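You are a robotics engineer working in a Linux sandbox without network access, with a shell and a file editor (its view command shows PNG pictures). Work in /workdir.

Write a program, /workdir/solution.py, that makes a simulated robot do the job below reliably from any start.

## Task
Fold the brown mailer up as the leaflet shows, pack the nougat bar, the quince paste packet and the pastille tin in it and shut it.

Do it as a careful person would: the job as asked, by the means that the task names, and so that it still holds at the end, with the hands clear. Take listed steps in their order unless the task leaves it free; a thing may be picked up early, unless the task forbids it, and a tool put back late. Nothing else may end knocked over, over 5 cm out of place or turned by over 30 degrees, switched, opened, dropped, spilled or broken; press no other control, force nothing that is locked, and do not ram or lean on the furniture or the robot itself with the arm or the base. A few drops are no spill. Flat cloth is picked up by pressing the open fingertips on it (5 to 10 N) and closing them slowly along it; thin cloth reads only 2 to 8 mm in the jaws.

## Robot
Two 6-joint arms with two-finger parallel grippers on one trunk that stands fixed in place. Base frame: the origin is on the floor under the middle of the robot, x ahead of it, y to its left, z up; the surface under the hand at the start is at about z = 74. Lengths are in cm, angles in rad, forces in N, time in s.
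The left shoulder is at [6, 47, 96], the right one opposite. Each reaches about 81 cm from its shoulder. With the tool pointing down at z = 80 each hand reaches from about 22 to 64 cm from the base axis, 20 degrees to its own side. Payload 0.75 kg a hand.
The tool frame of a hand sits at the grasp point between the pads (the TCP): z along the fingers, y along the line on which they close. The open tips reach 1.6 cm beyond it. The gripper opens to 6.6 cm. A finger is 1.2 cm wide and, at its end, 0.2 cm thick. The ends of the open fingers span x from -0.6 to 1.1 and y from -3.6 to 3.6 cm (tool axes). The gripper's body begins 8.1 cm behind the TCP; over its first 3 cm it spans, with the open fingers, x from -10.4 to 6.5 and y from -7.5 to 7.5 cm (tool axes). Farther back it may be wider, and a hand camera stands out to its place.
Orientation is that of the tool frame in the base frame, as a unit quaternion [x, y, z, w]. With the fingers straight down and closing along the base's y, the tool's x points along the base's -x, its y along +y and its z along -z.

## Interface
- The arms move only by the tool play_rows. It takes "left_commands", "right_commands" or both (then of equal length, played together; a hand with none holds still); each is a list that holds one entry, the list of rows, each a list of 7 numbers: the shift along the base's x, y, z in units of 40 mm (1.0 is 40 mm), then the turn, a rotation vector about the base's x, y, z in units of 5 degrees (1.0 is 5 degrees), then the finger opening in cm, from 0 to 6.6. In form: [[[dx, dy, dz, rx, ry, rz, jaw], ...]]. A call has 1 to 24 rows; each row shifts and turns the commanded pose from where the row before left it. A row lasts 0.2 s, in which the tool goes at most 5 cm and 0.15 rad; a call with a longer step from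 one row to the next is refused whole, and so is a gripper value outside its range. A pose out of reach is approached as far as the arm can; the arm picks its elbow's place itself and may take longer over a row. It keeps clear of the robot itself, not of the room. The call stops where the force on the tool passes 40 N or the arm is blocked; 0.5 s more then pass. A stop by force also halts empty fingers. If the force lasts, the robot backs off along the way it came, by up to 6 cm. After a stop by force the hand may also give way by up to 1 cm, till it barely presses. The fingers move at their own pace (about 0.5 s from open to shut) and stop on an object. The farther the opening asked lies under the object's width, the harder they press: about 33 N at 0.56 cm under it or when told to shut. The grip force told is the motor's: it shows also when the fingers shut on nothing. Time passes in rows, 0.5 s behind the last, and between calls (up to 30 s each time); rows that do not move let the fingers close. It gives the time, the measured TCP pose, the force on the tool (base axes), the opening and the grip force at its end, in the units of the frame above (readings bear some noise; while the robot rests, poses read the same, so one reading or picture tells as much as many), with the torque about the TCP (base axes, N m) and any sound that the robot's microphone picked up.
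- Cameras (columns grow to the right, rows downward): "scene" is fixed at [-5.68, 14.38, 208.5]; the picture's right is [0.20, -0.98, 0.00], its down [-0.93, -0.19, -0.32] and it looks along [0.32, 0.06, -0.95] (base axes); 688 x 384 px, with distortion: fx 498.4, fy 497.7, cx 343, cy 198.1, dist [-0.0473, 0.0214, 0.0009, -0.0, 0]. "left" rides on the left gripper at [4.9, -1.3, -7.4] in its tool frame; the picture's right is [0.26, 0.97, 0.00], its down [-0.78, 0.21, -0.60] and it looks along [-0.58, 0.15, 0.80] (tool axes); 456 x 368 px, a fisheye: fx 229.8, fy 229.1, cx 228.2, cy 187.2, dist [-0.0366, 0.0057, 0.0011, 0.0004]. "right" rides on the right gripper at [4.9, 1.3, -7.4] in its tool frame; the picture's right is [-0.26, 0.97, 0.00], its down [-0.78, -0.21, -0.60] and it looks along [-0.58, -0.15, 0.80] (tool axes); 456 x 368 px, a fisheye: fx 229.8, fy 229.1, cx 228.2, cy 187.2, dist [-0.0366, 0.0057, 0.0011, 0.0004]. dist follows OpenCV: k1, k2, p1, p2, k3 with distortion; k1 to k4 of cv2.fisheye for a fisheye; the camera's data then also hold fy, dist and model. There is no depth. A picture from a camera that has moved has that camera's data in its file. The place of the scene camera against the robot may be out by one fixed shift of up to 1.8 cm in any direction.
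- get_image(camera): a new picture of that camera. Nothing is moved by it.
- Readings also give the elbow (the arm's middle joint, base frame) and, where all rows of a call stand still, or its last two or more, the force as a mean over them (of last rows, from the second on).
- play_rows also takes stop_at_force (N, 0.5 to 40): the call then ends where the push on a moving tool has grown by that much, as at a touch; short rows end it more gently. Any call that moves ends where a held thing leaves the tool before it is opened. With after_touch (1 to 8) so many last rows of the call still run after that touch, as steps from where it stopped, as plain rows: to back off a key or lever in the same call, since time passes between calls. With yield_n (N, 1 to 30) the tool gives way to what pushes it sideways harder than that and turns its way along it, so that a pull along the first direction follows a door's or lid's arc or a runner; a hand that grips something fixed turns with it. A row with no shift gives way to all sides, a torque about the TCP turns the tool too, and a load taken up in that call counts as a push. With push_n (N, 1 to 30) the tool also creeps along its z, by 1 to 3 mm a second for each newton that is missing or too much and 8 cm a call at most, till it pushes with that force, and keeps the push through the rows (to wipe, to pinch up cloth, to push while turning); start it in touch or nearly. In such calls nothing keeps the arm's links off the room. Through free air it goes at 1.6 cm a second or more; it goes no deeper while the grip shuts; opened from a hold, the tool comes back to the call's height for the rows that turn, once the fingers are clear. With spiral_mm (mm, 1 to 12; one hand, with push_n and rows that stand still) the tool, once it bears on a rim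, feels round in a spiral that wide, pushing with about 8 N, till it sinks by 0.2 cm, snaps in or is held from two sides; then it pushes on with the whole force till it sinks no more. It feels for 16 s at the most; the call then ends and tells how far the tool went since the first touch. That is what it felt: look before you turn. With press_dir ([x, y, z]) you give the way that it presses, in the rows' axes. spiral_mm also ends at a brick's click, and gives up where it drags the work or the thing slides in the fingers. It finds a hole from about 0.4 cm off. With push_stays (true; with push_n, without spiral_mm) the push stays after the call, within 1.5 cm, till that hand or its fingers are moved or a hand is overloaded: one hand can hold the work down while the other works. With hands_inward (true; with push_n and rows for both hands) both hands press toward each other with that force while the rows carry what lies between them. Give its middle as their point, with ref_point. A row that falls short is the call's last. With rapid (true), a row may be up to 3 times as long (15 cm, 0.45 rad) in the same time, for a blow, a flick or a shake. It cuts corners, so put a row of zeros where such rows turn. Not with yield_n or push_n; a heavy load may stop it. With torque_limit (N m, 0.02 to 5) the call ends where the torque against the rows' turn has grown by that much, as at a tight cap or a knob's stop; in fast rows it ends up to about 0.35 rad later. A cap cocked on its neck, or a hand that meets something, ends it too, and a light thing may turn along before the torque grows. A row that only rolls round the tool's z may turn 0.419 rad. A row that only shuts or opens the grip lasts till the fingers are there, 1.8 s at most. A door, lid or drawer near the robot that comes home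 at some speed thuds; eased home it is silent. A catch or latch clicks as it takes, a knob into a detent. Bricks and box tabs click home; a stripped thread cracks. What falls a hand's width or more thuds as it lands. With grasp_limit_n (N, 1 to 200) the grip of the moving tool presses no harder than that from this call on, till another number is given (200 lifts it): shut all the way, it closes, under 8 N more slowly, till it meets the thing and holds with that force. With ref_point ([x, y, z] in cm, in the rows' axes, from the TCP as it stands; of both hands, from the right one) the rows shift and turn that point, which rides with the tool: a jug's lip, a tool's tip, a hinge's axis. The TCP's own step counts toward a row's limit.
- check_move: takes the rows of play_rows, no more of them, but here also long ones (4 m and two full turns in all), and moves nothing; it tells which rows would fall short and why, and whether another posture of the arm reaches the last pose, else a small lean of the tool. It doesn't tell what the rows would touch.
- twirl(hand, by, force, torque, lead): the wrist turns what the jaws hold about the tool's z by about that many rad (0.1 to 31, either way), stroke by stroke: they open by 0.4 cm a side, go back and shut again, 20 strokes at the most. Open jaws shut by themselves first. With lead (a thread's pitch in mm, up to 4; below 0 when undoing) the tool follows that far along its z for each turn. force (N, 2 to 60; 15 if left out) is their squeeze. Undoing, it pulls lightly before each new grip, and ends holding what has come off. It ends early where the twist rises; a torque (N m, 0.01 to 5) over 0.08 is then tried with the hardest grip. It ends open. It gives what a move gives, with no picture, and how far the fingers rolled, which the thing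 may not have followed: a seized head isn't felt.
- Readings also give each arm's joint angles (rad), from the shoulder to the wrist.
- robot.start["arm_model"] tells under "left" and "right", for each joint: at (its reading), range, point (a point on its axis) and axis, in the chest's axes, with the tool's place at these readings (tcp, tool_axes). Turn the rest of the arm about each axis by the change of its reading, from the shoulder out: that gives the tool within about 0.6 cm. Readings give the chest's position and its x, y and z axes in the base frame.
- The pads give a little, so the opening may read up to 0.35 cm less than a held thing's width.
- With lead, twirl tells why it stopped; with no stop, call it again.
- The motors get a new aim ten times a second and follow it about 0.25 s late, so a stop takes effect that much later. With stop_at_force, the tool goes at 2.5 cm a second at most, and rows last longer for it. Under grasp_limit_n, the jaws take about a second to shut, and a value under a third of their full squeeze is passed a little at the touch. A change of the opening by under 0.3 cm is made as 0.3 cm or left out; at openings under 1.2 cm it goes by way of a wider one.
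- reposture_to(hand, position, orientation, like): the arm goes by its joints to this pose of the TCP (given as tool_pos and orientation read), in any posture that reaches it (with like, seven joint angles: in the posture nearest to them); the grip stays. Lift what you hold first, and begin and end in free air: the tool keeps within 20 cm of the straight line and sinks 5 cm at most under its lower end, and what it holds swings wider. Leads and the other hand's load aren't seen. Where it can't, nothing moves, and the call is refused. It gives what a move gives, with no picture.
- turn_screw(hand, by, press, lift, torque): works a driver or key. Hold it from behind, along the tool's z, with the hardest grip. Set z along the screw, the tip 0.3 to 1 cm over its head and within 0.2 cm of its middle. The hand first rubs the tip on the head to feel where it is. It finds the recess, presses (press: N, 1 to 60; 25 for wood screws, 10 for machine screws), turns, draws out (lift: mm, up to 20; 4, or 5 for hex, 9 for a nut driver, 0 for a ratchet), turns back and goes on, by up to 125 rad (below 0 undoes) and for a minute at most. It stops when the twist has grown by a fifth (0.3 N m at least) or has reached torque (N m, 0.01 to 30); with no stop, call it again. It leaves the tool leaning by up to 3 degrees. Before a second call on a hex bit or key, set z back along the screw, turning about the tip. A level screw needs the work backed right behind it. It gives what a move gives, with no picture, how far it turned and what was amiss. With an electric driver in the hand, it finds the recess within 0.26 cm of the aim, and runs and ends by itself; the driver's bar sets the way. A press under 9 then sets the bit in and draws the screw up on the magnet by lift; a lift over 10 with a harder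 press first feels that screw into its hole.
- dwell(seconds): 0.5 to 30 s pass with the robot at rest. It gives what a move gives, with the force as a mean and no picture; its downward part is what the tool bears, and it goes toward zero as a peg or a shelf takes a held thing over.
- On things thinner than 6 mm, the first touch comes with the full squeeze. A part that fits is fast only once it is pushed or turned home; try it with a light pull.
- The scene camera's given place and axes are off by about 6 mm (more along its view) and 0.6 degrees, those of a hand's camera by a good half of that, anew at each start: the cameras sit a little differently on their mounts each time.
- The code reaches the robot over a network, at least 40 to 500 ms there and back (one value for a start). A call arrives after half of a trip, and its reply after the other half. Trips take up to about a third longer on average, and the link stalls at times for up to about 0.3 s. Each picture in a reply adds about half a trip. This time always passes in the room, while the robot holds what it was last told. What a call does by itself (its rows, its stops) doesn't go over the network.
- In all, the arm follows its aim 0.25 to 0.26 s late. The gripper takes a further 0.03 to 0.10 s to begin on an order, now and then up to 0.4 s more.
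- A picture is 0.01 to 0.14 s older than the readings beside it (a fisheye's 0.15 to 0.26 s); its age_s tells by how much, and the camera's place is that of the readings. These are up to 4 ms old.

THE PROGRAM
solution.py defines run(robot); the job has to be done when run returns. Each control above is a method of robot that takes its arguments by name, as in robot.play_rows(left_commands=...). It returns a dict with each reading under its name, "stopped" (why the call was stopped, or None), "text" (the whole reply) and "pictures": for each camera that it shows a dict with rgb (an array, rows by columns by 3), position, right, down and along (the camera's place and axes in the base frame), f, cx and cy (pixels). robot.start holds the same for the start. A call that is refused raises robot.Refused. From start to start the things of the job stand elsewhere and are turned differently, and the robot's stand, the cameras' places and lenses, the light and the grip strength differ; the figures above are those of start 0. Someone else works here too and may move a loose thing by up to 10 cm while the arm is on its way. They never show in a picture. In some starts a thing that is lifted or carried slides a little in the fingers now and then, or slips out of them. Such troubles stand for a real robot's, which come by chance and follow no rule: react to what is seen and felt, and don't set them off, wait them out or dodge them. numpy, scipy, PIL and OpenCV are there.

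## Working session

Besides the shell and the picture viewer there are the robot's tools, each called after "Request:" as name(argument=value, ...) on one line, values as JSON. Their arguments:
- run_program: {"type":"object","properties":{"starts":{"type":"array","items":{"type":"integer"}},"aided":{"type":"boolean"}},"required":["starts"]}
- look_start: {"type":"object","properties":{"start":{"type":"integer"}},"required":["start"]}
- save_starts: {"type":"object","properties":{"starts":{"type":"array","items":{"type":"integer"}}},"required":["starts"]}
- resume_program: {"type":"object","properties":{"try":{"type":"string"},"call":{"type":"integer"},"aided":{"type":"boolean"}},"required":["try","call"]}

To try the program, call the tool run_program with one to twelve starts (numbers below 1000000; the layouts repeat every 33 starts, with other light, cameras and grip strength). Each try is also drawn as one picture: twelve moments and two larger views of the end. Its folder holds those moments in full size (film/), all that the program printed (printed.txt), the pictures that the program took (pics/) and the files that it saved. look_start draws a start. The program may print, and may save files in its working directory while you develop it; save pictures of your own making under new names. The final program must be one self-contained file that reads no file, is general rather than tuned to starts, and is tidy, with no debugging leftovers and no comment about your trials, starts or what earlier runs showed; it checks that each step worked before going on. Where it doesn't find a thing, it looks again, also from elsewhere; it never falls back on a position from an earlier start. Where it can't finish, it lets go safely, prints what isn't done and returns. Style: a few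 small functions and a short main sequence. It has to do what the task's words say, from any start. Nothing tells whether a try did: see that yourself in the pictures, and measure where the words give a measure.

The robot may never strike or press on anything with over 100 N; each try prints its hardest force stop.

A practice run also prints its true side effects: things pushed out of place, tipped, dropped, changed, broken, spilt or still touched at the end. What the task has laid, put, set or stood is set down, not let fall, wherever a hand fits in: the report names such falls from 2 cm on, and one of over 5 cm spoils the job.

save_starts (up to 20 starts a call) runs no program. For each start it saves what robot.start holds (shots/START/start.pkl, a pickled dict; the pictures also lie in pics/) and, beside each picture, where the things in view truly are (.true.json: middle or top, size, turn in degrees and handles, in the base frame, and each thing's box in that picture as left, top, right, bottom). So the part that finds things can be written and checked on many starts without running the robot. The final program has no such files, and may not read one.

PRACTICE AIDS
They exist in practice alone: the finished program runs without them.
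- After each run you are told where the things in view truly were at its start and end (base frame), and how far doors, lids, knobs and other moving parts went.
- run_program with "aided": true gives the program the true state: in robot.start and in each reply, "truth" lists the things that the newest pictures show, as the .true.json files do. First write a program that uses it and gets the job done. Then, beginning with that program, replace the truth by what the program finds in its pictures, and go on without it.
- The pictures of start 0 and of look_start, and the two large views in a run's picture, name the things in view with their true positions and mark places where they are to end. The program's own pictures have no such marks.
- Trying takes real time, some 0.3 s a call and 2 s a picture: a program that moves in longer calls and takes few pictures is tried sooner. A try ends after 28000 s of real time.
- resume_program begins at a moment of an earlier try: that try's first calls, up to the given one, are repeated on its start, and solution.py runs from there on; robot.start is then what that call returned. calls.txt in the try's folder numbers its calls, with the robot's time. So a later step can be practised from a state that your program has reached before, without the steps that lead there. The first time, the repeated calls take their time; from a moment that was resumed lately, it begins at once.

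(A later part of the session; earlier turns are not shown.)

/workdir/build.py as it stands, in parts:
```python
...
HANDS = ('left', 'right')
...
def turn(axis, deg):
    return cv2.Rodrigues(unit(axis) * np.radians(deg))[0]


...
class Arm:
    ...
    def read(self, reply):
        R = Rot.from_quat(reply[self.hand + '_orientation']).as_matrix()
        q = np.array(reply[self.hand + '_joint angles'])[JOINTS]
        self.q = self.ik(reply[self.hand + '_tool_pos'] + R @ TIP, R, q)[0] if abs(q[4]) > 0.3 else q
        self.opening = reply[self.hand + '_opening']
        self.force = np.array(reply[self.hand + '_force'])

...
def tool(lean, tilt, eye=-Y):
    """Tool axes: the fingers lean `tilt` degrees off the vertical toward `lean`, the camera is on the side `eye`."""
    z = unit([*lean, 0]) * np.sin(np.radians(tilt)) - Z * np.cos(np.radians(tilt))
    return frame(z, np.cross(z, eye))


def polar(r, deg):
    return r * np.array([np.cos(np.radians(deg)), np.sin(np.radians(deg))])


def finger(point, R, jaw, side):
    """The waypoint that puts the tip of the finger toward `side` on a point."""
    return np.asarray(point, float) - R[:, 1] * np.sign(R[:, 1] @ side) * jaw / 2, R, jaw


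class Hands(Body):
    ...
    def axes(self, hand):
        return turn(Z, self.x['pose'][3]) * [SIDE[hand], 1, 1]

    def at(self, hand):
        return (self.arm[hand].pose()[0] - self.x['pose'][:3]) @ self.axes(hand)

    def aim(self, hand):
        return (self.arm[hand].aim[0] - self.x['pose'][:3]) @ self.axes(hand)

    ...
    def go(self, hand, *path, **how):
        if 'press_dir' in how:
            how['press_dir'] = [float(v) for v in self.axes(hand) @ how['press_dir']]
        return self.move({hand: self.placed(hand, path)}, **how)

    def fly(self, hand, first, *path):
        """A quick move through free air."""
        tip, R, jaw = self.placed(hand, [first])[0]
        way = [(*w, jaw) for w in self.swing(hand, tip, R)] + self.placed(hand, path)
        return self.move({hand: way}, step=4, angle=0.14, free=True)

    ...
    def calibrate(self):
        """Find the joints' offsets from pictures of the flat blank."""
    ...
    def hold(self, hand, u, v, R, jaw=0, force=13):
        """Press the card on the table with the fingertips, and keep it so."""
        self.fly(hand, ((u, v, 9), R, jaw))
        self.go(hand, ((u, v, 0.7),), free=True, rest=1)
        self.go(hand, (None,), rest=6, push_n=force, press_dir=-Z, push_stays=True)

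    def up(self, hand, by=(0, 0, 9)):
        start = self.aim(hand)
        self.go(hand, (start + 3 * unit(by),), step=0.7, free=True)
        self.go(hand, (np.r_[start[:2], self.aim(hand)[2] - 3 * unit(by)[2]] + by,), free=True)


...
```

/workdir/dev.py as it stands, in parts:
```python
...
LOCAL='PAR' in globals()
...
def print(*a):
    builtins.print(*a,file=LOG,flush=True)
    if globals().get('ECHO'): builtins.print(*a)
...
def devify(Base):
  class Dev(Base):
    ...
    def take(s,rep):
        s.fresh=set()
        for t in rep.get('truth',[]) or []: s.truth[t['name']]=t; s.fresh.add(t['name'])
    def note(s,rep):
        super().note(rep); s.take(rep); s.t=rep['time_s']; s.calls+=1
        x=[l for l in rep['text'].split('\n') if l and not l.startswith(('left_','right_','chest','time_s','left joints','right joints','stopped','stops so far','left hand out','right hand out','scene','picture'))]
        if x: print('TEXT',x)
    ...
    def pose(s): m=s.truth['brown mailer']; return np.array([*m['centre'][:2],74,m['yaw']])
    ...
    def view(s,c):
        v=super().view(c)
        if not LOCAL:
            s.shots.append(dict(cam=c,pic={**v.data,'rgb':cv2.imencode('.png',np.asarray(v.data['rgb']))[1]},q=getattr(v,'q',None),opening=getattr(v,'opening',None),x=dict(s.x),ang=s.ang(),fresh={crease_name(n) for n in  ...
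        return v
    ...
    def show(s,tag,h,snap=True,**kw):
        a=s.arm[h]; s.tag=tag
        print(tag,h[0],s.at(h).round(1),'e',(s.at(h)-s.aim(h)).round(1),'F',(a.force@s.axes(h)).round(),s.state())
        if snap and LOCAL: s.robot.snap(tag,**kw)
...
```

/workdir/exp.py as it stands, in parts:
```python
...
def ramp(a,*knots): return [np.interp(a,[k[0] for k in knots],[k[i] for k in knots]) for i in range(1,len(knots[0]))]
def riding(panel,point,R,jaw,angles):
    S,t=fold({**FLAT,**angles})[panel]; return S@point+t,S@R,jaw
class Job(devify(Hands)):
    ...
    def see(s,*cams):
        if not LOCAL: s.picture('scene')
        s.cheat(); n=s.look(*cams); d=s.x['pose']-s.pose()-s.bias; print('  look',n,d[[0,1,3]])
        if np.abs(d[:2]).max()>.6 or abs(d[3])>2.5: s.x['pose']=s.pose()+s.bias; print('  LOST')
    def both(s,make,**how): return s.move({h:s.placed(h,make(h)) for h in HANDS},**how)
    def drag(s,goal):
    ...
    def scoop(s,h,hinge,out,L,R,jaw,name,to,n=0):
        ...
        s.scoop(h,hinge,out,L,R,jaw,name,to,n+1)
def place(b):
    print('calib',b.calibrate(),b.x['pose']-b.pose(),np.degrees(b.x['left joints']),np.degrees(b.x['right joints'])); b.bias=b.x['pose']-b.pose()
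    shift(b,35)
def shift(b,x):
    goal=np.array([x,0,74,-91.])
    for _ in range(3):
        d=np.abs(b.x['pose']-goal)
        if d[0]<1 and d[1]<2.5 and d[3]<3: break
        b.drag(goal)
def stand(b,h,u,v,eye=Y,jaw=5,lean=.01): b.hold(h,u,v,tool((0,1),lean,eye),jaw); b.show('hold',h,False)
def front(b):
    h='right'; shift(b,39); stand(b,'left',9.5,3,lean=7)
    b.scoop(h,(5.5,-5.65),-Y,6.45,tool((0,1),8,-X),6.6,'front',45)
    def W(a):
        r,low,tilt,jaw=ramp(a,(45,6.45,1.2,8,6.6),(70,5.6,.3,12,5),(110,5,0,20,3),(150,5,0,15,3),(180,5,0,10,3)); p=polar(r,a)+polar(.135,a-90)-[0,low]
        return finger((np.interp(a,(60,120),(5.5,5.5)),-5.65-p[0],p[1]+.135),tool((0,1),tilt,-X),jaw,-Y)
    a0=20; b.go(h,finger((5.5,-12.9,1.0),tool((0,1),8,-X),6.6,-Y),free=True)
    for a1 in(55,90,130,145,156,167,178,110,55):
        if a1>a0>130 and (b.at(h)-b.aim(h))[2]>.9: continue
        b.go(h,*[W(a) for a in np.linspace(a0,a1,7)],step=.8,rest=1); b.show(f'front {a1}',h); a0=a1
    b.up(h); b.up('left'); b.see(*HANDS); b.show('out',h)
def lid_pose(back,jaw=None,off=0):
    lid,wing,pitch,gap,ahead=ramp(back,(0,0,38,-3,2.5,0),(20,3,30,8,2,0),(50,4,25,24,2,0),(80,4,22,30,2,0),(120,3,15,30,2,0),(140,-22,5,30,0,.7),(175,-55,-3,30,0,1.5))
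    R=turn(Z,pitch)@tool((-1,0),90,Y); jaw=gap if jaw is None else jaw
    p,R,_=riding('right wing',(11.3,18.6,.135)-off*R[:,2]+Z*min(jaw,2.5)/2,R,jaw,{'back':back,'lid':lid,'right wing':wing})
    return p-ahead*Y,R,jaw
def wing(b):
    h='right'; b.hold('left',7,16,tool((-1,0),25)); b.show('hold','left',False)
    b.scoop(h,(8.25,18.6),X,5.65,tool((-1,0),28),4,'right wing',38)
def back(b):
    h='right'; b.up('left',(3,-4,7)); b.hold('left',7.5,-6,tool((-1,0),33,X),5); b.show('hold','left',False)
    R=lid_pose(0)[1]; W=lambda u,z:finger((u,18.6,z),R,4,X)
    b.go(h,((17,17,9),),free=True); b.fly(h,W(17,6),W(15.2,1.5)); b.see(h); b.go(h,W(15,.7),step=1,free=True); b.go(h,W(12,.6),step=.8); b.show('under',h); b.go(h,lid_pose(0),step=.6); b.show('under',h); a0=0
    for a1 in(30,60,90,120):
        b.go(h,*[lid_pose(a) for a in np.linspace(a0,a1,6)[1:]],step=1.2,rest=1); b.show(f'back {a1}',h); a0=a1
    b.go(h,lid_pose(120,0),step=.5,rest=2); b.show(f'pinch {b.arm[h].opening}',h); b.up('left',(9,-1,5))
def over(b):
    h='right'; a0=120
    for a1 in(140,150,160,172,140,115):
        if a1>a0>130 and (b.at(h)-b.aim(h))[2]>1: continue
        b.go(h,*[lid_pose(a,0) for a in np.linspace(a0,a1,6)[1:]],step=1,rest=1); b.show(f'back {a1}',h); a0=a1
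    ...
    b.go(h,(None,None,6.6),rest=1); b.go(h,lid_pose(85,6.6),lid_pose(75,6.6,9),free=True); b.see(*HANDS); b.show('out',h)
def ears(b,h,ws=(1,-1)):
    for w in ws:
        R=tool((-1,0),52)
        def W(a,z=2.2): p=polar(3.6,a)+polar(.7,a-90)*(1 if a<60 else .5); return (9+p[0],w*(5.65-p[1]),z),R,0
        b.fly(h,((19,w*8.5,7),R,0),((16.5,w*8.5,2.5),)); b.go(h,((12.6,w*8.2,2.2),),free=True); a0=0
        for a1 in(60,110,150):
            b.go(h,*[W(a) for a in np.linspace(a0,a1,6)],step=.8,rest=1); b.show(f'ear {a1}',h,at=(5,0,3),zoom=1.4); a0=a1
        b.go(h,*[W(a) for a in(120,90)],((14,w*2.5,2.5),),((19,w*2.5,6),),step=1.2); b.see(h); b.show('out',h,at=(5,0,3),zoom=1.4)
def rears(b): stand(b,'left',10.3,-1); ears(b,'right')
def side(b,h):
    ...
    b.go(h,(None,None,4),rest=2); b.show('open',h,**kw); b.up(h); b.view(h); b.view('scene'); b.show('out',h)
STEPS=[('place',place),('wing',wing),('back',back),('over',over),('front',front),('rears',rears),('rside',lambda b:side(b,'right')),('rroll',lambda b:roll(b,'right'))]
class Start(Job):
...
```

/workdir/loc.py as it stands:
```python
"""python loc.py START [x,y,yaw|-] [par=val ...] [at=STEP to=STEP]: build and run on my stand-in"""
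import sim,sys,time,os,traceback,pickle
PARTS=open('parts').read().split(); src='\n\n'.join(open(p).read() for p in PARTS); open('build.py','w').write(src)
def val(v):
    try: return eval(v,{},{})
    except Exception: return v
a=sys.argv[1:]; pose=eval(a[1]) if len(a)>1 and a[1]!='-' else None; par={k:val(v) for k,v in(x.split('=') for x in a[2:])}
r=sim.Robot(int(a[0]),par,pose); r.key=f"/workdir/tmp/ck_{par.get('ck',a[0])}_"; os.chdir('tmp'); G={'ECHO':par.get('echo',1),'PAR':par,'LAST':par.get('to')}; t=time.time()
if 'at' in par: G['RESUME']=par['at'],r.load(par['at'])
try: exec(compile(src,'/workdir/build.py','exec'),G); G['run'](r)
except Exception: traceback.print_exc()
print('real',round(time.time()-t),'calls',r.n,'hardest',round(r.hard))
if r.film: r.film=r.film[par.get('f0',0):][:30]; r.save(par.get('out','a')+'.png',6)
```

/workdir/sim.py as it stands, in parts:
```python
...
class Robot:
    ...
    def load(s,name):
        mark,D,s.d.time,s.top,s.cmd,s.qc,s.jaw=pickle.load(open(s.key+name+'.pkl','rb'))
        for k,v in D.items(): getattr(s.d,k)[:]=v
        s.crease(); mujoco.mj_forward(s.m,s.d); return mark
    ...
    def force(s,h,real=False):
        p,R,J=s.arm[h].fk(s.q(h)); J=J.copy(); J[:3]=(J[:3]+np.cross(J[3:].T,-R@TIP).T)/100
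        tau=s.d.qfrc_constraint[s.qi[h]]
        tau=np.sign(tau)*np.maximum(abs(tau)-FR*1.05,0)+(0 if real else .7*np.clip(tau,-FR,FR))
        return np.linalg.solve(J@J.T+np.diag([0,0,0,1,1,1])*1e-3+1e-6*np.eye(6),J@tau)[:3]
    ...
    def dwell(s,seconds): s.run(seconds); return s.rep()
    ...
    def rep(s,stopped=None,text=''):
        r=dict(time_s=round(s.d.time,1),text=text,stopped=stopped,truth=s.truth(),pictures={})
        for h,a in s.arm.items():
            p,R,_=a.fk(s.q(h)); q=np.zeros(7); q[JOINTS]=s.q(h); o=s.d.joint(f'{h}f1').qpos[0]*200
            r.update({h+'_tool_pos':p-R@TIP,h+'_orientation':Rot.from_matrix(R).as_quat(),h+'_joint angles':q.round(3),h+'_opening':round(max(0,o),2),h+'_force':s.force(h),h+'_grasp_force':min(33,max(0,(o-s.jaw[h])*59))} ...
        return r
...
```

View /workdir/start0/pics/000_scene.png

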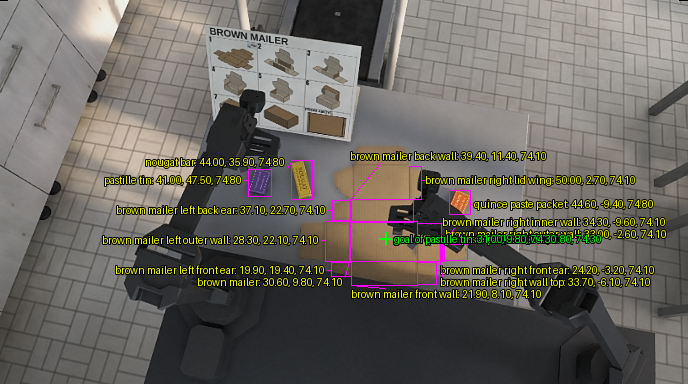

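```bash
cd /workdir && cat > /tmp/ed.py <<'EOF'
import re
s=open('exp.py').read()
a=s.index('def place(b)'); z=s.index('def ears(b')
new='''def place(b):
    print('calib',b.calibrate(),b.x['pose']-b.pose(),np.degrees(b.x['left joints']),np.degrees(b.x['right joints'])); b.bias=b.x['pose']-b.pose()
    shift(b,39.3)
def shift(b,x,y=0):
    goal=np.array([x,y,74,-91.])
    for _ in range(3):
        d=np.abs(b.x['pose']-goal)
        if d[0]<.8 and d[1]<2.5 and d[3]<3: break
        b.drag(goal)
def stand(b,h,u,v,R,jaw=6.6,force=16):
    b.hold(h,u,v,R,jaw,force); b.show('hold',h,False); R0=b.arm[h].pose()[1]
    def say(t): S=b.axes(h).T@b.arm[h].pose()[1]; print('  ',t,'level',np.degrees(S[2,1]).round(2),'z',b.at(h)[2].round(3),'F',b.arm[h].force@b.axes(h),'T',np.round(b.last[h+'_torque']@b.axes(h),2) if not LOCAL else '')
    say('pressed')
    if not LOCAL:
        if globals().get('ROCK'):
            for a in(4,2,0,-2,-4,-2,0,2,4,0): b.go(h,(None,turn(R[:,0],a)@R),rest=4,push_n=force,press_dir=-Z,lead=False); say(f'rock {a}')
        for _ in range(2): b.go(h,(None,),rest=8,push_n=force,press_dir=-Z,yield_n=2,push_stays=True); say('yield')
def front(b):
    h='right'; U=4; b.hold('left',-1,10,tool((-1,0),35,Y)); b.show('hold','left',False)
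    b.scoop(h,(U,-5.65),-Y,6.45,tool((0,1),8,-X),6.6,'front',45)
    def W(a):
        r,low,tilt,jaw=ramp(a,(45,6.45,1.2,8,6.6),(70,5.6,.3,12,5),(110,5,0,20,3),(150,5,0,15,3),(180,5,0,10,3)); p=polar(r,a)+polar(.135,a-90)-[0,low]
        return finger((U,-5.65-p[0],p[1]+.135),tool((0,1),tilt,-X),jaw,-Y)
    a0=20; b.go(h,finger((U,-12.9,1.0),tool((0,1),8,-X),6.6,-Y),free=True)
    for a1 in(55,90,130,145,156,167,178,110,55):
        if a1>a0>130 and (b.at(h)-b.aim(h))[2]>1.3: continue
        b.go(h,*[W(a) for a in np.linspace(a0,a1,7)],step=.8,rest=1); b.peek(); b.show(f'front {a1}',h); a0=a1
    b.up(h); b.up('left'); b.see(*HANDS); b.show('out',h)
def lid_pose(back,jaw=None,off=0):
    lid,wing,pitch,gap,ahead=ramp(back,(0,0,38,-3,2.5,0),(20,3,30,8,2,0),(50,4,25,24,2,0),(80,4,22,30,2,0),(120,3,15,30,2,0),(140,0,5,30,2,0),(175,0,-3,30,2,0))
    R=turn(Z,pitch)@tool((-1,0),90,Y); jaw=gap if jaw is None else jaw
    p,R,_=riding('right wing',(11.3,18.6,.135)-off*R[:,2]+Z*min(jaw,2.5)/2,R,jaw,{'back':back,'lid':lid,'right wing':wing})
    return p-ahead*Y,R,jaw
def wing(b):
    h='right'; shift(b,35.5); b.hold('left',7,16,tool((-1,0),25)); b.show('hold','left',False)
    b.scoop(h,(8.25,18.6),X,5.65,tool((-1,0),28),4,'right wing',38)
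def back(b):
    h='right'; b.up('left',(3,-4,7)); stand(b,'left',18.5,0,tool((-1,0),30,X))
    R=lid_pose(0)[1]; W=lambda u,z:finger((u,18.6,z),R,4,X)
    b.go(h,((17,17,9),),free=True); b.fly(h,W(17,6),W(15.2,1.5)); b.see(h); b.go(h,W(15,.7),step=1,free=True); b.go(h,W(12,.6),step=.8); b.show('under',h); b.go(h,lid_pose(0),step=.6); b.show('under',h); a0=0
    for a1 in(30,60,90,120,135,145,120,75):
        b.go(h,*[lid_pose(a) for a in np.linspace(a0,a1,6)[1:]],step=1.2,rest=1); b.peek(); b.show(f'back {a1}',h); a0=a1
    b.go(h,lid_pose(75,6.6),lid_pose(75,6.6,9),free=True); b.up('left'); b.see(*HANDS); b.show('out',h)
'''
s=s[:a]+new+s[z:]
s=s.replace("stand(b,'left',10.3,-1); ears","b.hold('left',2,0,tool((-1,.2),30,Y)); ears")
s=s.replace("STEPS=[('place',place),('wing',wing),('back',back),('over',over),('front',front),","STEPS=[('place',place),('front',front),('wing',wing),('back',back),")
s=s.replace("    def both(s","    def peek(s):\n        if not LOCAL: s.view('scene')\n    def both(s")
open('exp.py','w').write(s)
d=open('dev.py').read()
d=d.replace("super().note(rep); s.take(rep);","super().note(rep); s.last={k:np.array(v) for k,v in rep.items() if k.endswith('torque')}; s.take(rep);")
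open('dev.py','w').write(d)
EOF
python /tmp/ed.py && cat > l.sh <<'EOF'
#!/bin/bash
python loc.py "$@" | cut -c1-150 | grep -v "^rise\|^ease\|^in \|^down\|^press\|^drag\|look"
EOF
chmod +x l.sh && time ./l.sh 6 - to=back
```

```text
== place call 0 t 0
calib 1121 [0.04 0.26 0.   0.36] [ 0.09  0.13 -0.3   0.01  1.33  1.01] [ 0.43  0.93 -0.76  0.23  0.56 -0.86]
== front call 28 t 38.7
hold l [-1.7 10.5  0.4] e [-0.7  0.5  0. ] F [ 21. -22.  18.] box[-0.3  0.6  0.1] 
off r [  3.4 -10.7   3. ] e [-0.  0.  0.] F [1. 1. 7.] box[-0.   0.  -0.2] 
off r [  3.4 -10.4   3. ] e [-0.  0.  0.] F [2. 1. 7.] box[-0.  -0.  -0.2] 
off r [  3.5 -10.4   3. ] e [-0.  0.  0.] F [2. 1. 7.] box[-0.  -0.  -0.1] 
FAILED scoop
time 115.9
real 43 calls 75 hardest 39
real	0m44.872s
user	0m42.879s
sys	0m0.317s
```

```bash
cd /workdir && python loc.py 6 - at=front to=front | cut -c1-150 | head -30; python - <<'EOF'
import numpy as np,pickle
G={}; exec(open('motion.py').read(),G); exec(open('vision.py').read(),G); exec(open('hands.py').read(),G)
st=pickle.load(open('shots/6/start.pkl','rb')); a=G['Arm'](st,'left'); print(a.points, a.tip0, a.q0, a.range)
EOF
```

```text
== front call 28 t 38.7
hold l [-1.7 10.5  0.4] e [-0.7  0.5  0. ] F [ 21. -22.  18.] box[-0.3  0.6  0.1] 
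  look 365 [-0.01  0.02 -0.19]
down r [ 4.  -9.3  0.4] e [ 0. -0.  0.] F [-0. -2.  7.] box[-0.   0.  -0.2] 
in r [ 4.  -8.8  0.4] e [-0.  -0.3  0. ] F [ 12. -11.   6.] box[-0.   0.  -0.2] 
ease r [ 4.6 -8.4  0.7] e [ 0.6  0.  -1.6] F [ 0. -6. -5.] box[-0.3  0.3 -1.7]t1 
rise r [ 4.7 -8.3  2. ] e [ 0.7 -0.  -1.9] F [-0. -7. -7.] box[-0.4  0.4 -2.1]t5 F=2 B=5
rise r [ 4.7 -8.   3.4] e [ 0.7  0.  -1.9] F [-0. -7. -6.] box[-0.5  0.4 -2.1]t8 F=4 B=8
rise r [ 4.6 -7.5  4.9] e [ 0.6  0.  -1.9] F [-0. -8. -6.] box[-0.7  0.3 -2.1]t12 F=7 B=12
  look 345 [-0.05  0.04 -0.19]
off r [  3.4 -10.7   3. ] e [-0.  0.  0.] F [1. 1. 7.] box[-0.   0.  -0.2] 
  look 366 [-0.03  0.05 -0.22]
down r [ 4.  -9.3  0.4] e [-0.  0.  0.] F [11. -8.  7.] box[-0.   0.1 -0.2] 
in r [ 3.9 -8.8  0.4] e [-0.1 -0.3  0. ] F [ 11. -12.   6.] box[-0.   0.1 -0.2] 
ease r [ 4.5 -8.6  0.7] e [ 0.5  0.  -1.6] F [-0. -6. -6.] box[-0.1  0.3 -1.7]t1 
rise r [ 4.7 -8.4  2. ] e [ 0.7  0.  -1.8] F [-1. -7. -6.] box[-0.2  0.4 -2. ]t5 B=5
rise r [ 4.7 -8.1  3.5] e [ 0.7  0.  -1.9] F [-0. -7. -6.] box[-0.3  0.4 -2.1]t9 F=3 B=9
rise r [ 4.6 -7.7  4.9] e [ 0.6 -0.  -1.9] F [-0. -8. -5.] box[-0.4  0.4 -2.1]t13 F=6 B=12
  look 350 [-0.01 -0.01 -0.16]
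off r [  3.4 -10.4   3. ] e [-0.  0.  0.] F [2. 1. 7.] box[-0.  -0.  -0.2] 
  look 364 [ 0.  -0.  -0.2]
down r [ 4.  -9.3  0.4] e [-0.  0.  0.] F [11. -9.  7.] box[ 0.  -0.  -0.2] 
in r [ 4.  -8.8  0.3] e [-0.  -0.3 -0. ] F [ 11. -12.   6.] box[ 0.  -0.  -0.2] 
ease r [ 4.5 -8.6  0.7] e [ 0.5  0.  -1.6] F [-1. -6. -6.] box[-0.2  0.2 -1.5]t1 
rise r [ 4.6 -8.4  2. ] e [ 0.6 -0.  -1.8] F [-1. -7. -7.] box[-0.2  0.3 -1.8]t5 B=5
rise r [ 4.7 -8.2  3.4] e [ 0.7  0.  -1.9] F [-0. -7. -6.] box[-0.3  0.3 -1.9]t9 F=3 B=9
rise r [ 4.6 -7.8  4.9] e [ 0.6  0.  -1.9] F [-0. -8. -6.] box[-0.5  0.3 -2. ]t13 F=6 B=12
  look 349 [-0.   -0.02 -0.14]
off r [  3.5 -10.4   3. ] e [-0.  0.  0.] F [2. 1. 7.] box[-0.  -0.  -0.1] 
FAILED scoop
[[  6.    46.99  91.19]
 [  6.    46.99  95.99]
 [  3.94  46.96 126.51]
 [ 23.35  47.26 121.7 ]
 [ 33.06  47.41 119.3 ]
 [ 32.95  47.42 108.83]] [32.4452934  47.43063951 97.78386998] [-1.57100e-02 -2.63370e-01  2.07677e+00 -8.70000e-04  1.33867e+00
 -1.53600e-02] [[-3.05433  3.05433]
 [-1.81514  1.22173]
 [ 0.03491  3.10669]
 [-3.05433  3.05433]
 [-1.8326   2.19911]
 [-3.05433  3.05433]]
```

```bash
cd /workdir && sed -i "s/h='right'; U=4; b.hold('left',-1,10,tool((-1,0),35,Y))/h='right'; U=4.5; b.hold('left',0,2.5,tool((-1,0),28,Y),0,15)/" exp.py && time ./l.sh 6 - at=front to=back
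```

```text
== front call 28 t 38.7
hold l [-0.3  2.6  0.4] e [-0.3  0.1  0. ] F [ 19. -15.  20.] box[ 0.   0.3 -0.1] 
   !! call 9: hands near
   !! call 12: hands near
   !! call 15: hands near
off r [  3.7 -10.7   3. ] e [-0.  0.  0.] F [1. 1. 7.] box[-0.   0.  -0.2] F=24
   !! call 21: hands near
front 55 r [ 4.6 -6.7  4.6] e [ 0.1 -0.4 -0.1] F [-1. -4. -6.] box[-0.1  0.  -0.3] F=50
front 90 r [ 4.5 -4.1  6. ] e [-0.  -0.2  0.2] F [-3. -2. -3.] box[-0.1  0.  -0.3] F=86
front 130 r [ 4.5 -1.1  4.8] e [-0.   0.   0.3] F [ 13. -12.   7.] box[-0.1  0.  -0.3] F=126
   !! call 24: hands near
front 145 r [ 4.4 -0.2  3.9] e [-0.1  0.   0.4] F [ 14. -13.   8.] box[-0.1  0.  -0.3] F=140
front 156 r [4.4 0.2 3.4] e [-0.1 -0.1  0.8] F [ 16. -17.  13.] box[-0.1  0.  -0.3] F=146 Rfe=-6 Lfe=-6
front 167 r [4.3 0.4 3.2] e [-0.2 -0.3  1.5] F [ 19. -23.  21.] box[-0.1  0.  -0.4] F=148 Rfe=-10 Lfe=-10
   !! call 27: hands near
front 110 r [ 4.3 -2.7  5.5] e [-0.2 -0.   0.1] F [-13.   9.  -4.] box[-0.1  0.  -0.4] F=107
front 55 r [ 4.6 -6.2  4.7] e [0.1 0.1 0. ] F [ 2. -1.  6.] box[-0.1  0.  -0.4] F=81
   !! call 30: hands near
out r [ 4.9 -6.1 13.7] e [0.1 0.1 0. ] F [-2.  1. -6.] box[ 0.  -0.1 -0.3] F=80
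== wing call 63 t 104.7
   !! call 36: hands near
hold l [ 6.8 16.1  0.4] e [-0.2  0.1  0. ] F [ 17. -27.  18.] box[0.  0.2 0.2] F=79
off r [13.4 18.8  3.5] e [-0.  0.  0.] F [-1. -1.  6.] box[-0.  -0.1 -0.3] F=79 Rw=22
== back call 99 t 160.3
hold l [18.3  0.1  0.6] e [-0.2  0.1  0. ] F [  7. -12.  24.] box[ 0.4 -0.1 -1.1] F=79 Rw=21
   pressed level 0.02 z 0.572 F [  7.04 -12.18  24.48] T 
under r [10.8 18.6  2.2] e [0. 0. 0.] F [  8. -14.   8.] box[ 0.  -0.2  0. ] F=79 Rw=21
under r [10.  18.6  2.9] e [ 0.1  0.  -0.1] F [ 2.  1. -6.] box[-0.1 -0.2 -0.1]t2 F=79 Lo=2 Rw=27
back 30 r [10.5 15.4  8.8] e [ 0.1  0.1 -0.1] F [-3. 14. -7.] box[ 0.  -0.6  0. ]t14 F=79 B=2 Lo=3 Lt=5 Li=5 Rw=24
   !! call 86: right d405 touches right inner
back 60 r [10.7  9.8 12.5] e [ 0. -0. -0.] F [-4. 12. -6.] box[ 0.  -0.2  0.2] F=79 Rw=21
back 90 r [10.8  3.2 12.9] e [ 0.1 -0.  -0. ] F [-5. 11. -8.] box[ 0.  -0.2  0.2] F=78 Rw=21
back 120 r [11.  -2.6 10.2] e [ 0.1  0.  -0. ] F [ 0.  4. 12.] box[ 0.  -0.2  0.2] F=78 Rw=21
back 135 r [11.2 -4.5  8.2] e [ 0.1  0.  -0. ] F [-1.  5. 12.] box[ 0.  -0.2  0.2] F=78 Rw=21
   !! call 90: right rail touches quince paste packet
back 145 r [11.3 -5.5  7. ] e [0.  0.1 0.4] F [ 1.  6. 17.] box[ 0.  -0.2  0.2] F=77 Rw=21
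back 120 r [11.  -2.6 10.2] e [ 0.1 -0.  -0. ] F [ -0.  -4. -12.] box[ 0.  -0.2  0.2] F=77 Rw=21
back 75 r [10.7  6.5 13.1] e [ 0. -0. -0.] F [  4. -12.   7.] box[ 0.  -0.2  0.2] F=77 Rw=21
out r [18.2  4.3 18. ] e [ 0.  -0.  -0.1] F [-7. 10. -7.] box[ 0.1  0.1 -0. ] F=77 Rw=21
== rears call 126 t 211.7
time 211.7
real 73 calls 98 hardest 37
real	1m14.858s
user	1m14.440s
sys	0m0.137s
```

```bash
cd /workdir && cat > /tmp/ed.py <<'EOF'
s=open('exp.py').read()
a=s.index('def back(b)'); z=s.index('def ears(b')
new='''def carry(b,h,a0,*to):
    for a1 in to:
        if a1>a0>130 and (b.at(h)-b.aim(h))[2]>1: continue
        b.go(h,*[lid_pose(a) for a in np.linspace(a0,a1,6)[1:]],step=1.2,rest=1); b.peek(); b.show(f'back {a1}',h); a0=a1
def back(b):
    h='right'; b.up('left',(3,-4,9)); b.hold('left',5.5,-2,tool((-1,0),28,X),0,15); b.show('hold','left',False)
    R=lid_pose(0)[1]; W=lambda u,z:finger((u,18.6,z),R,4,X)
    b.go(h,((17,17,9),),free=True); b.fly(h,W(17,6),W(15.2,1.5)); b.see(h); b.go(h,W(15,.7),step=1,free=True); b.go(h,W(12,.6),step=.8); b.show('under',h); b.go(h,lid_pose(0),step=.6); b.show('under',h)
    carry(b,h,0,30,60,85,48)
def over(b):
    h='right'; b.up('left',(4,0,9)); stand(b,'left',18.5,0,tool((-1,0),30,X))
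    carry(b,h,48,90,120,135,145,120,75)
    b.go(h,lid_pose(75,6.6),lid_pose(75,6.6,9),free=True); b.up('left'); b.see(*HANDS); b.show('out',h)
'''
s=s[:a]+new+s[z:]
s=s.replace("('back',back),","('back',back),('over',over),")
open('exp.py','w').write(s)
EOF
python /tmp/ed.py; time ./l.sh 6 - at=back to=over
```

```text
== back call 99 t 160.3
hold l [ 5.2 -1.9  0.6] e [-0.3  0.1  0. ] F [ 14. -10.  22.] box[ 0.3 -0.  -1.3] F=79 Rw=21
under r [10.8 18.6  2.2] e [0. 0. 0.] F [  7. -14.   8.] box[-0.  -0.2  0. ] F=79 Rw=21
under r [10.1 18.6  2.8] e [ 0.2  0.  -0.2] F [ 3.  1. -6.] box[-0.  -0.2 -0.2] F=79 Rw=34
back 30 r [10.6 15.4  8.6] e [ 0.1  0.  -0.2] F [-3. 14. -8.] box[-0.1 -0.2 -0.4] F=79 B=28 lid=6 Rw=30
back 60 r [10.7  9.9 12.4] e [ 0.1  0.1 -0.1] F [-3. 13. -6.] box[-0.1 -0.2 -0.4] F=79 B=58 lid=6 Rw=30
back 85 r [10.8  4.4 13.1] e [ 0.1  0.1 -0. ] F [-4. 12. -8.] box[-0.1 -0.2 -0.3] F=79 B=82 lid=7 Rw=30
back 48 r [10.7 12.3 11.3] e [ 0.1  0.  -0.1] F [  4. -13.   6.] box[-0.1 -0.2 -0.3] F=79 B=50 lid=2 Rw=24
== over call 116 t 195.7
hold l [18.3  0.1  0.6] e [-0.2  0.1  0. ] F [  7. -11.  24.] box[ 0.4 -0.4  1.4]t1 F=78 B=47 lid=2 Rw=22
   pressed level 0.0 z 0.571 F [  7.33 -11.22  24.14] T 
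back 90 r [10.8  3.3 13. ] e [0.  0.1 0.1] F [-4. 11. -8.] box[ 0.5 -0.4  2. ] F=78 B=83 lid=7 Rw=26
   !! call 24: left d405 touches left wing
back 120 r [11.  -2.3 10.6] e [0.  0.3 0.3] F [ 1.  6. 14.] box[ 0.6 -0.4  2.2]t1 F=78 B=104 lid=9 Lo=-2 Rw=39 Lw=-8
back 135 r [11.2 -4.4  8.5] e [0.  0.1 0.2] F [-0.  6. 13.] box[ 0.6 -0.4  2.2] F=78 B=119 lid=9 Rw=33
   !! call 26: right rail touches quince paste packet
back 145 r [11.3 -5.5  6.9] e [0.  0.2 0.3] F [ 0.  6. 16.] box[ 0.6 -0.4  2.2] F=78 B=128 lid=9 Rw=32
   !! call 27: right rail touches quince paste packet
back 120 r [11.1 -2.5 10.2] e [ 0.1  0.1 -0. ] F [  0.  -4. -12.] box[ 0.7 -0.4  2.4] F=78 B=109 lid=6 Rw=32
   !! call 28: left d405 touches left wing
back 75 r [10.7  6.5 13.1] e [ 0. -0. -0.] F [  4. -11.   7.] box[ 0.6 -0.4  2.3] F=78 B=73 Rw=20 Lw=15
out r [18.2  5.5 18. ] e [ 0.  -0.  -0.1] F [-8. 10. -7.] box[ 0.1  0.  -0. ] F=78 B=63 Rw=21 Lw=15
== rears call 133 t 224.5
time 224.5
real 20 calls 34 hardest 33
real	0m21.308s
user	0m20.818s
sys	0m0.187s
```

```bash
cd /workdir && sed -i "s/stand(b,'left',18.5,0,tool((-1,0),30,X))/stand(b,'left',19,0,tool((-1,0),28,-X))/" exp.py && time ./l.sh 6 - at=over to=rroll
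```

```text
== over call 116 t 195.7
hold l [18.8  0.1  0.6] e [-0.2  0.1  0. ] F [  7. -11.  24.] box[ 0.4 -0.5  1.4]t1 F=78 B=47 lid=2 Rw=22
   pressed level -0.01 z 0.556 F [  7.13 -11.21  24.4 ] T 
back 90 r [10.8  3.3 13. ] e [0.  0.1 0.1] F [-4. 11. -8.] box[ 0.6 -0.4  2. ] F=78 B=83 lid=7 Rw=26
back 120 r [10.9 -2.4 10.4] e [0.  0.1 0.2] F [ 0.  5. 13.] box[ 0.6 -0.4  2.1] F=78 B=109 lid=8 Rw=29
back 135 r [11.1 -4.4  8.4] e [-0.   0.1  0.2] F [-1.  6. 13.] box[ 0.6 -0.4  2.1] F=78 B=121 lid=8 Rw=29
   !! call 10: right rail touches quince paste packet
back 145 r [11.3 -5.5  6.9] e [0.  0.2 0.3] F [ 0.  7. 16.] box[ 0.6 -0.4  2.1] F=78 B=129 lid=8 Rw=29
back 120 r [11.1 -2.5 10.2] e [ 0.1  0.1 -0. ] F [  0.  -4. -12.] box[ 0.6 -0.4  2.2] F=78 B=109 lid=5 Rw=31
back 75 r [10.7  6.5 13.1] e [ 0.1 -0.  -0.1] F [  4. -11.   7.] box[ 0.6 -0.4  2.3] F=78 B=73 Rw=22
out r [18.2  5.5 18. ] e [ 0.  -0.  -0.1] F [-8. 10. -7.] box[ 0.1 -0.1 -0. ] F=78 B=63 Rw=22
== rears call 134 t 230.3
   !! call 25: left eye touches lid
   !! call 25: left eye touches left wing
ear 60 r [10.2  1.6  2.5] e [-0.9 -1.1  0.3] F [-3. 11. -9.] box[-0.1 -0.1 -1.1] F=78 B=88 Rbe=78 Rw=21
   !! call 26: right rail touches right wing
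ear 110 r [7.2 1.  2.6] e [-0.9 -1.2  0.4] F [11. -6. 10.] box[-0.1 -0.1 -1.1] F=78 B=78 Rbe=111 Rw=66
   !! call 27: right rail touches right wing
ear 150 r [5.1 2.1 2.5] e [-0.9 -1.4  0.3] F [10. -7.  9.] box[-0.1 -0.1 -1.1] F=78 B=71 Rbe=135 Rw=88
out r [18.1  0.7  6.3] e [-1.  -1.1  0.3] F [ -6.   8. -10.] box[ 0.2 -0.   0. ] F=78 B=66 Rbe=74 Rw=48
ear 60 r [11.1 -2.9  2.1] e [ 0.  -0.2 -0.1] F [ 8. -7. 10.] box[ 0.1 -0.  -0.1] F=93 B=66 Rfe=58 Rbe=74 Rw=48
ear 110 r [ 8.2 -2.3  2.1] e [ 0.1 -0.1 -0.1] F [10. -6. 11.] box[ 0.1 -0.  -0.2] F=93 B=66 Rfe=107 Rbe=74 Rw=48
ear 150 r [ 6.1 -3.4  2.1] e [ 0.1  0.1 -0.1] F [ 9. -4. 10.] box[ 0.1 -0.  -0.1] F=83 B=66 Rfe=146 Rbe=74 Rw=48
out r [19.  -2.6  6. ] e [-0.  0.  0.] F [ -6.   7. -12.] box[0.2 0.  0. ] F=81 B=66 Rfe=80 Rbe=74 Rw=48
== rside call 154 t 276.5
off r [22.4  0.1  3.4] e [-0.  0.  0.] F [-2. -1. 10.] box[ 0.2 -0.   0. ] F=80 B=66 Ri=2 Rfe=80 Rbe=74 Rw=48
off r [22.3  0.1  3.4] e [-0.1  0.   0.1] F [-2. -1. 10.] box[ 0.2 -0.1  0. ] F=80 B=66 Ro=4 Rt=27 Ri=3 Rfe=80 Rbe=74 Rw=48
== rroll call 184 t 322.5
roll r [19.5  0.   1.6] e [ 0.1  0.  -0.1] F [ 7. -6. 12.] box[ 0.2 -0.1  0. ] F=80 B=66 Ro=5 Rt=36 Ri=7 Rfe=80 Rbe=73 Rw=48
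roll r [17.2  0.   3.5] e [ 0.1  0.  -0.1] F [ 8. -6. 13.] box[ 0.2 -0.1  0. ] F=80 B=66 Ro=19 Rt=49 Ri=12 Rfe=79 Rbe=73 Rw=48
roll r [13.4  0.   5.4] e [0.  0.  0.1] F [ 7. -6. 13.] box[ 0.2 -0.1  0. ] F=80 B=66 Ro=46 Rt=61 Ri=12 Rfe=79 Rbe=73 Rw=48
roll r [10.8  0.   6.3] e [-0.   0.   0.1] F [ 4.  0. -8.] box[ 0.2 -0.1 -0. ] F=79 B=64 Ro=66 Rt=60 Ri=11 Rfe=82 Rbe=77 Rw=48
roll r [8.7 0.  6.6] e [ 0.1  0.  -0. ] F [ 3.  1. -8.] box[ 0.2 -0.1 -0. ] F=78 B=63 Ro=86 Rt=53 Ri=9 Rfe=88 Rbe=89 Rw=48
   !! call 75: right d405 touches right wing
roll r [7.4 0.3 6.2] e [-0.1  0.3  0.6] F [ 16. -10.  12.] box[ 0.2 -0.1 -0. ] F=76 B=62 lid=-4 Ro=95 Rt=53 Ri=27 Rfe=111 Rbe=110 Rw=67
roll r [6.7 0.7 5.8] e [-0.9  0.7  1.9] F [ 20. -14.  21.] box[ 0.1 -0.1 -0.1] F=73 B=60 lid=-5 Ro=97 Rt=43 Ri=53 Rfe=113 Rbe=110 Rw=94
roll r [7.2 0.8 5.6] e [-1.   0.8  2.7] F [ 24. -16.  29.] box[ 0.1 -0.1 -0.2] F=70 B=60 lid=-4 Ro=96 Rt=13 Ri=99 Rfe=108 Rbe=102 Rw=103
   !! call 78: right d405 touches right wing
   !! call 78: force in row 0
STOP force in row 0
roll r [7.9 0.9 5.7] e [0. 0. 0.] F [-2.  3.  4.] box[ 0.1 -0.2 -0.3] F=69 B=60 lid=-5 Ro=92 Rt=25 Ri=100 Rfe=95 Rbe=94 Rw=100
pinch r [7.5 1.  5.8] e [-0.4  0.1  0.1] F [-1.  3.  2.] box[-0.  -1.1 -0.5] F=70 B=60 Ro=89 Rt=31 Ri=100 Rfe=89 Rbe=89 Rw=57
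opening 2.02
open r [7.4 1.  6. ] e [-0.5  0.1  0.3] F [-0.  2.  3.] box[-0.  -1.1 -0.5] F=70 B=60 Ro=87 Rt=37 Ri=77 Rfe=88 Rbe=88 Rw=57
out r [ 8.   0.9 14.7] e [0. 0. 0.] F [-1.  3. -6.] box[-0.1 -2.2  0.7] F=70 B=60 Ro=54 Rt=35 Ri=55 Rfe=80 Rbe=74 Rw=57
== end call 200 t 348.7
time 348.7
real 38 calls 84 hardest 45
real	0m40.151s
user	0m39.053s
sys	0m0.129s
```

View /workdir/tmp/a.png

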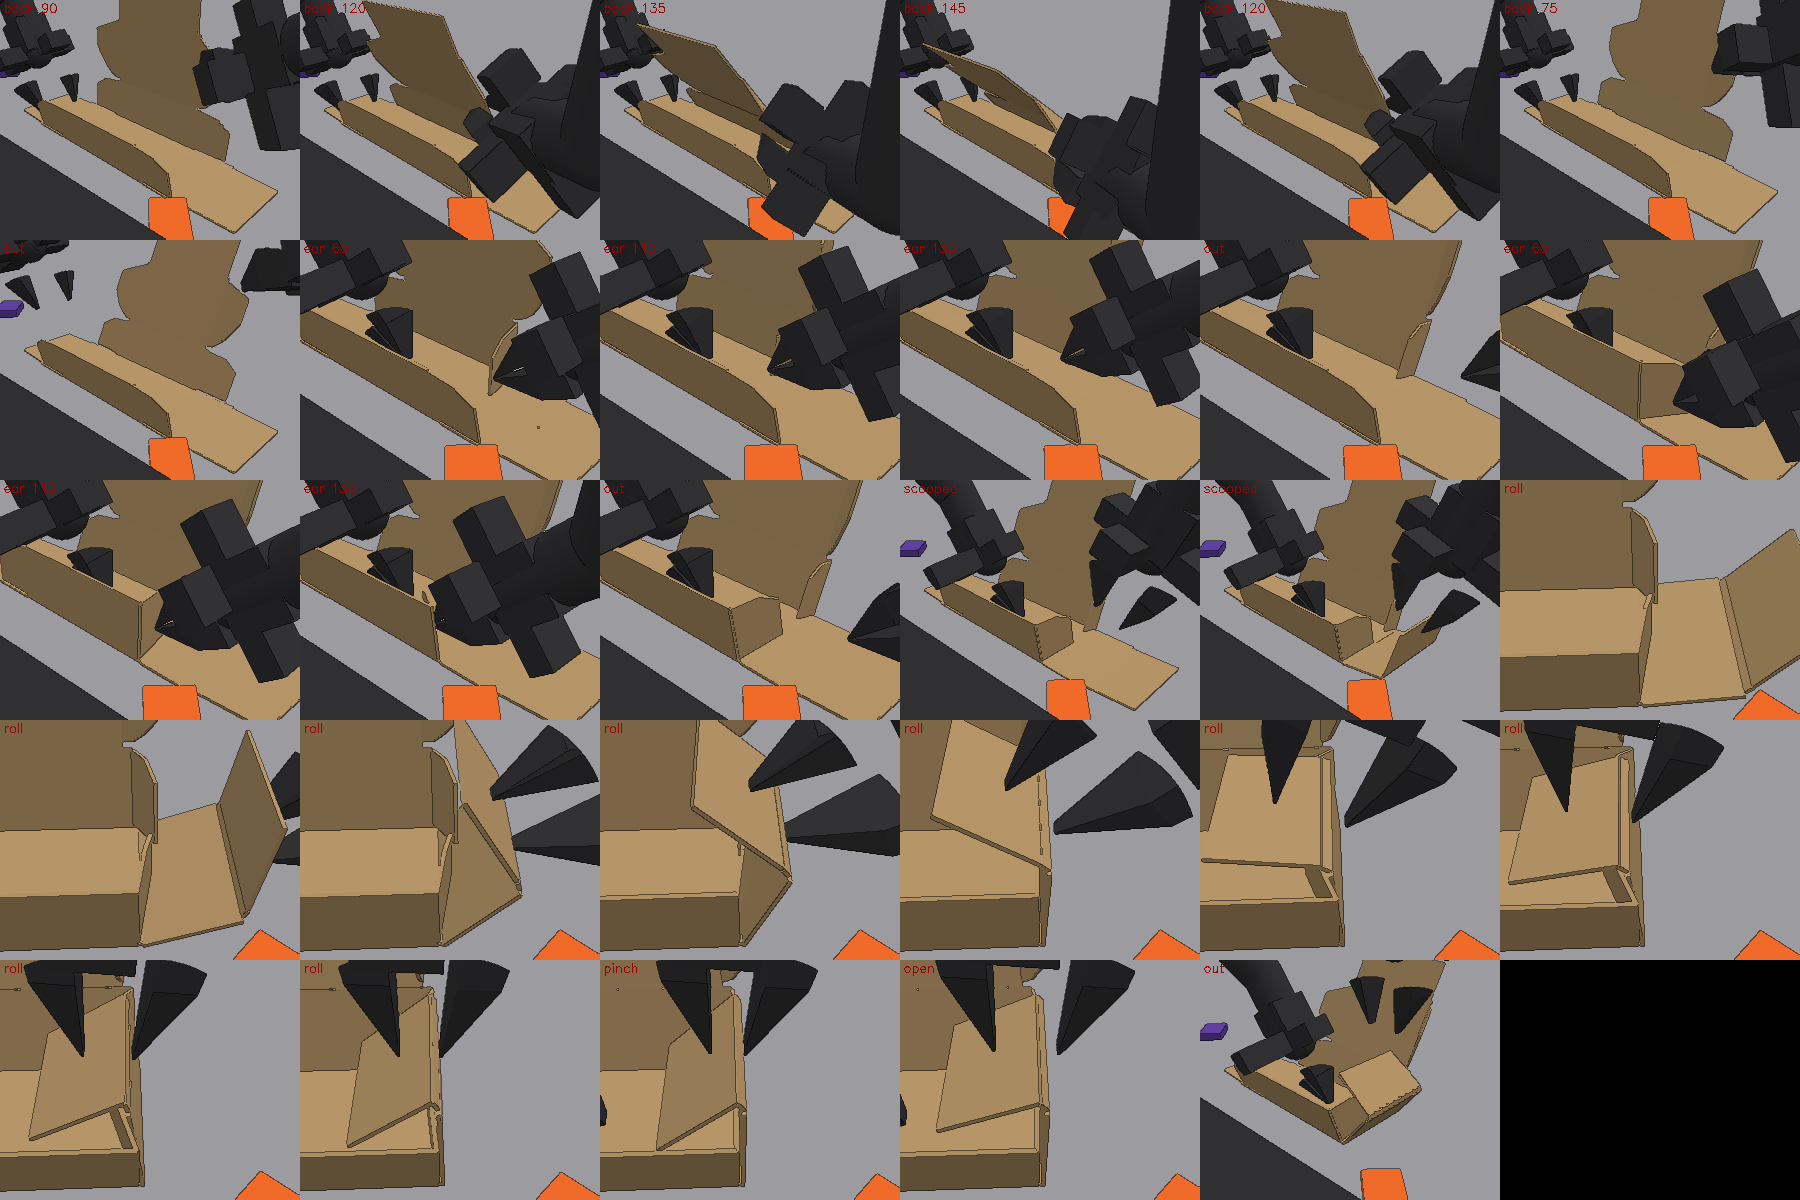

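```bash
cd /workdir && cat > /tmp/ed.py <<'EOF'
s=open('exp.py').read()
s=s.replace("for a1 in(55,90,130,145,156,167,178,110,55):\n        if a1>a0>130 and (b.at(h)-b.aim(h))[2]>1.3: continue\n",
"for a1 in(55,90,130,145,156,167,178,188,110,60)+((130,150,165,178,188,110,60) if not LOCAL else ()):\n        if a1>a0>140 and (b.at(h)-b.aim(h))[2]>2: continue\n        if a1==110 and not LOCAL and b.t-t0>45: b.note(b.robot.dwell(seconds=10)); b.peek(); b.show('dwelt',h)\n        if a1==55: t0=b.t\n")
s=s.replace("(180,5,0,10,3));","(190,5,0,10,3));")
s=s.replace("(20,3,30,8,2,0),(50,4,25,24,2,0),(80,4,22,30,2,0),(120,3,15,30,2,0),(140,0,5,30,2,0),(175,0,-3,30,2,0))","(20,3,30,8,2,0),(50,4,25,24,2,0),(80,6,25,30,2,0),(120,8,25,30,2,0),(175,8,25,30,2,0))")
s=s.replace("    return p-ahead*Y,R,jaw\n","    k=max(0,back+lid-122); R=turn(X,-k*.8)@R; gap=min(k/8,3)\n    return p+Z*0-R[:,1]*np.sign(R[2,1])*0,R,jaw+gap\n")
open('exp.py','w').write(s)
EOF
python /tmp/ed.py; grep -n "def lid_pose" -A8 exp.py
```

```text
68:def lid_pose(back,jaw=None,off=0):
69-    lid,wing,pitch,gap,ahead=ramp(back,(0,0,38,-3,2.5,0),(20,3,30,8,2,0),(50,4,25,24,2,0),(80,6,25,30,2,0),(120,8,25,30,2,0),(175,8,25,30,2,0))
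70-    R=turn(Z,pitch)@tool((-1,0),90,Y); jaw=gap if jaw is None else jaw
71-    p,R,_=riding('right wing',(11.3,18.6,.135)-off*R[:,2]+Z*min(jaw,2.5)/2,R,jaw,{'back':back,'lid':lid,'right wing':wing})
72-    k=max(0,back+lid-122); R=turn(X,-k*.8)@R; gap=min(k/8,3)
73-    return p+Z*0-R[:,1]*np.sign(R[2,1])*0,R,jaw+gap
74-def wing(b):
75-    h='right'; shift(b,35.5); b.hold('left',7,16,tool((-1,0),25)); b.show('hold','left',False)
76-    b.scoop(h,(8.25,18.6),X,5.65,tool((-1,0),28),4,'right wing',38)
```

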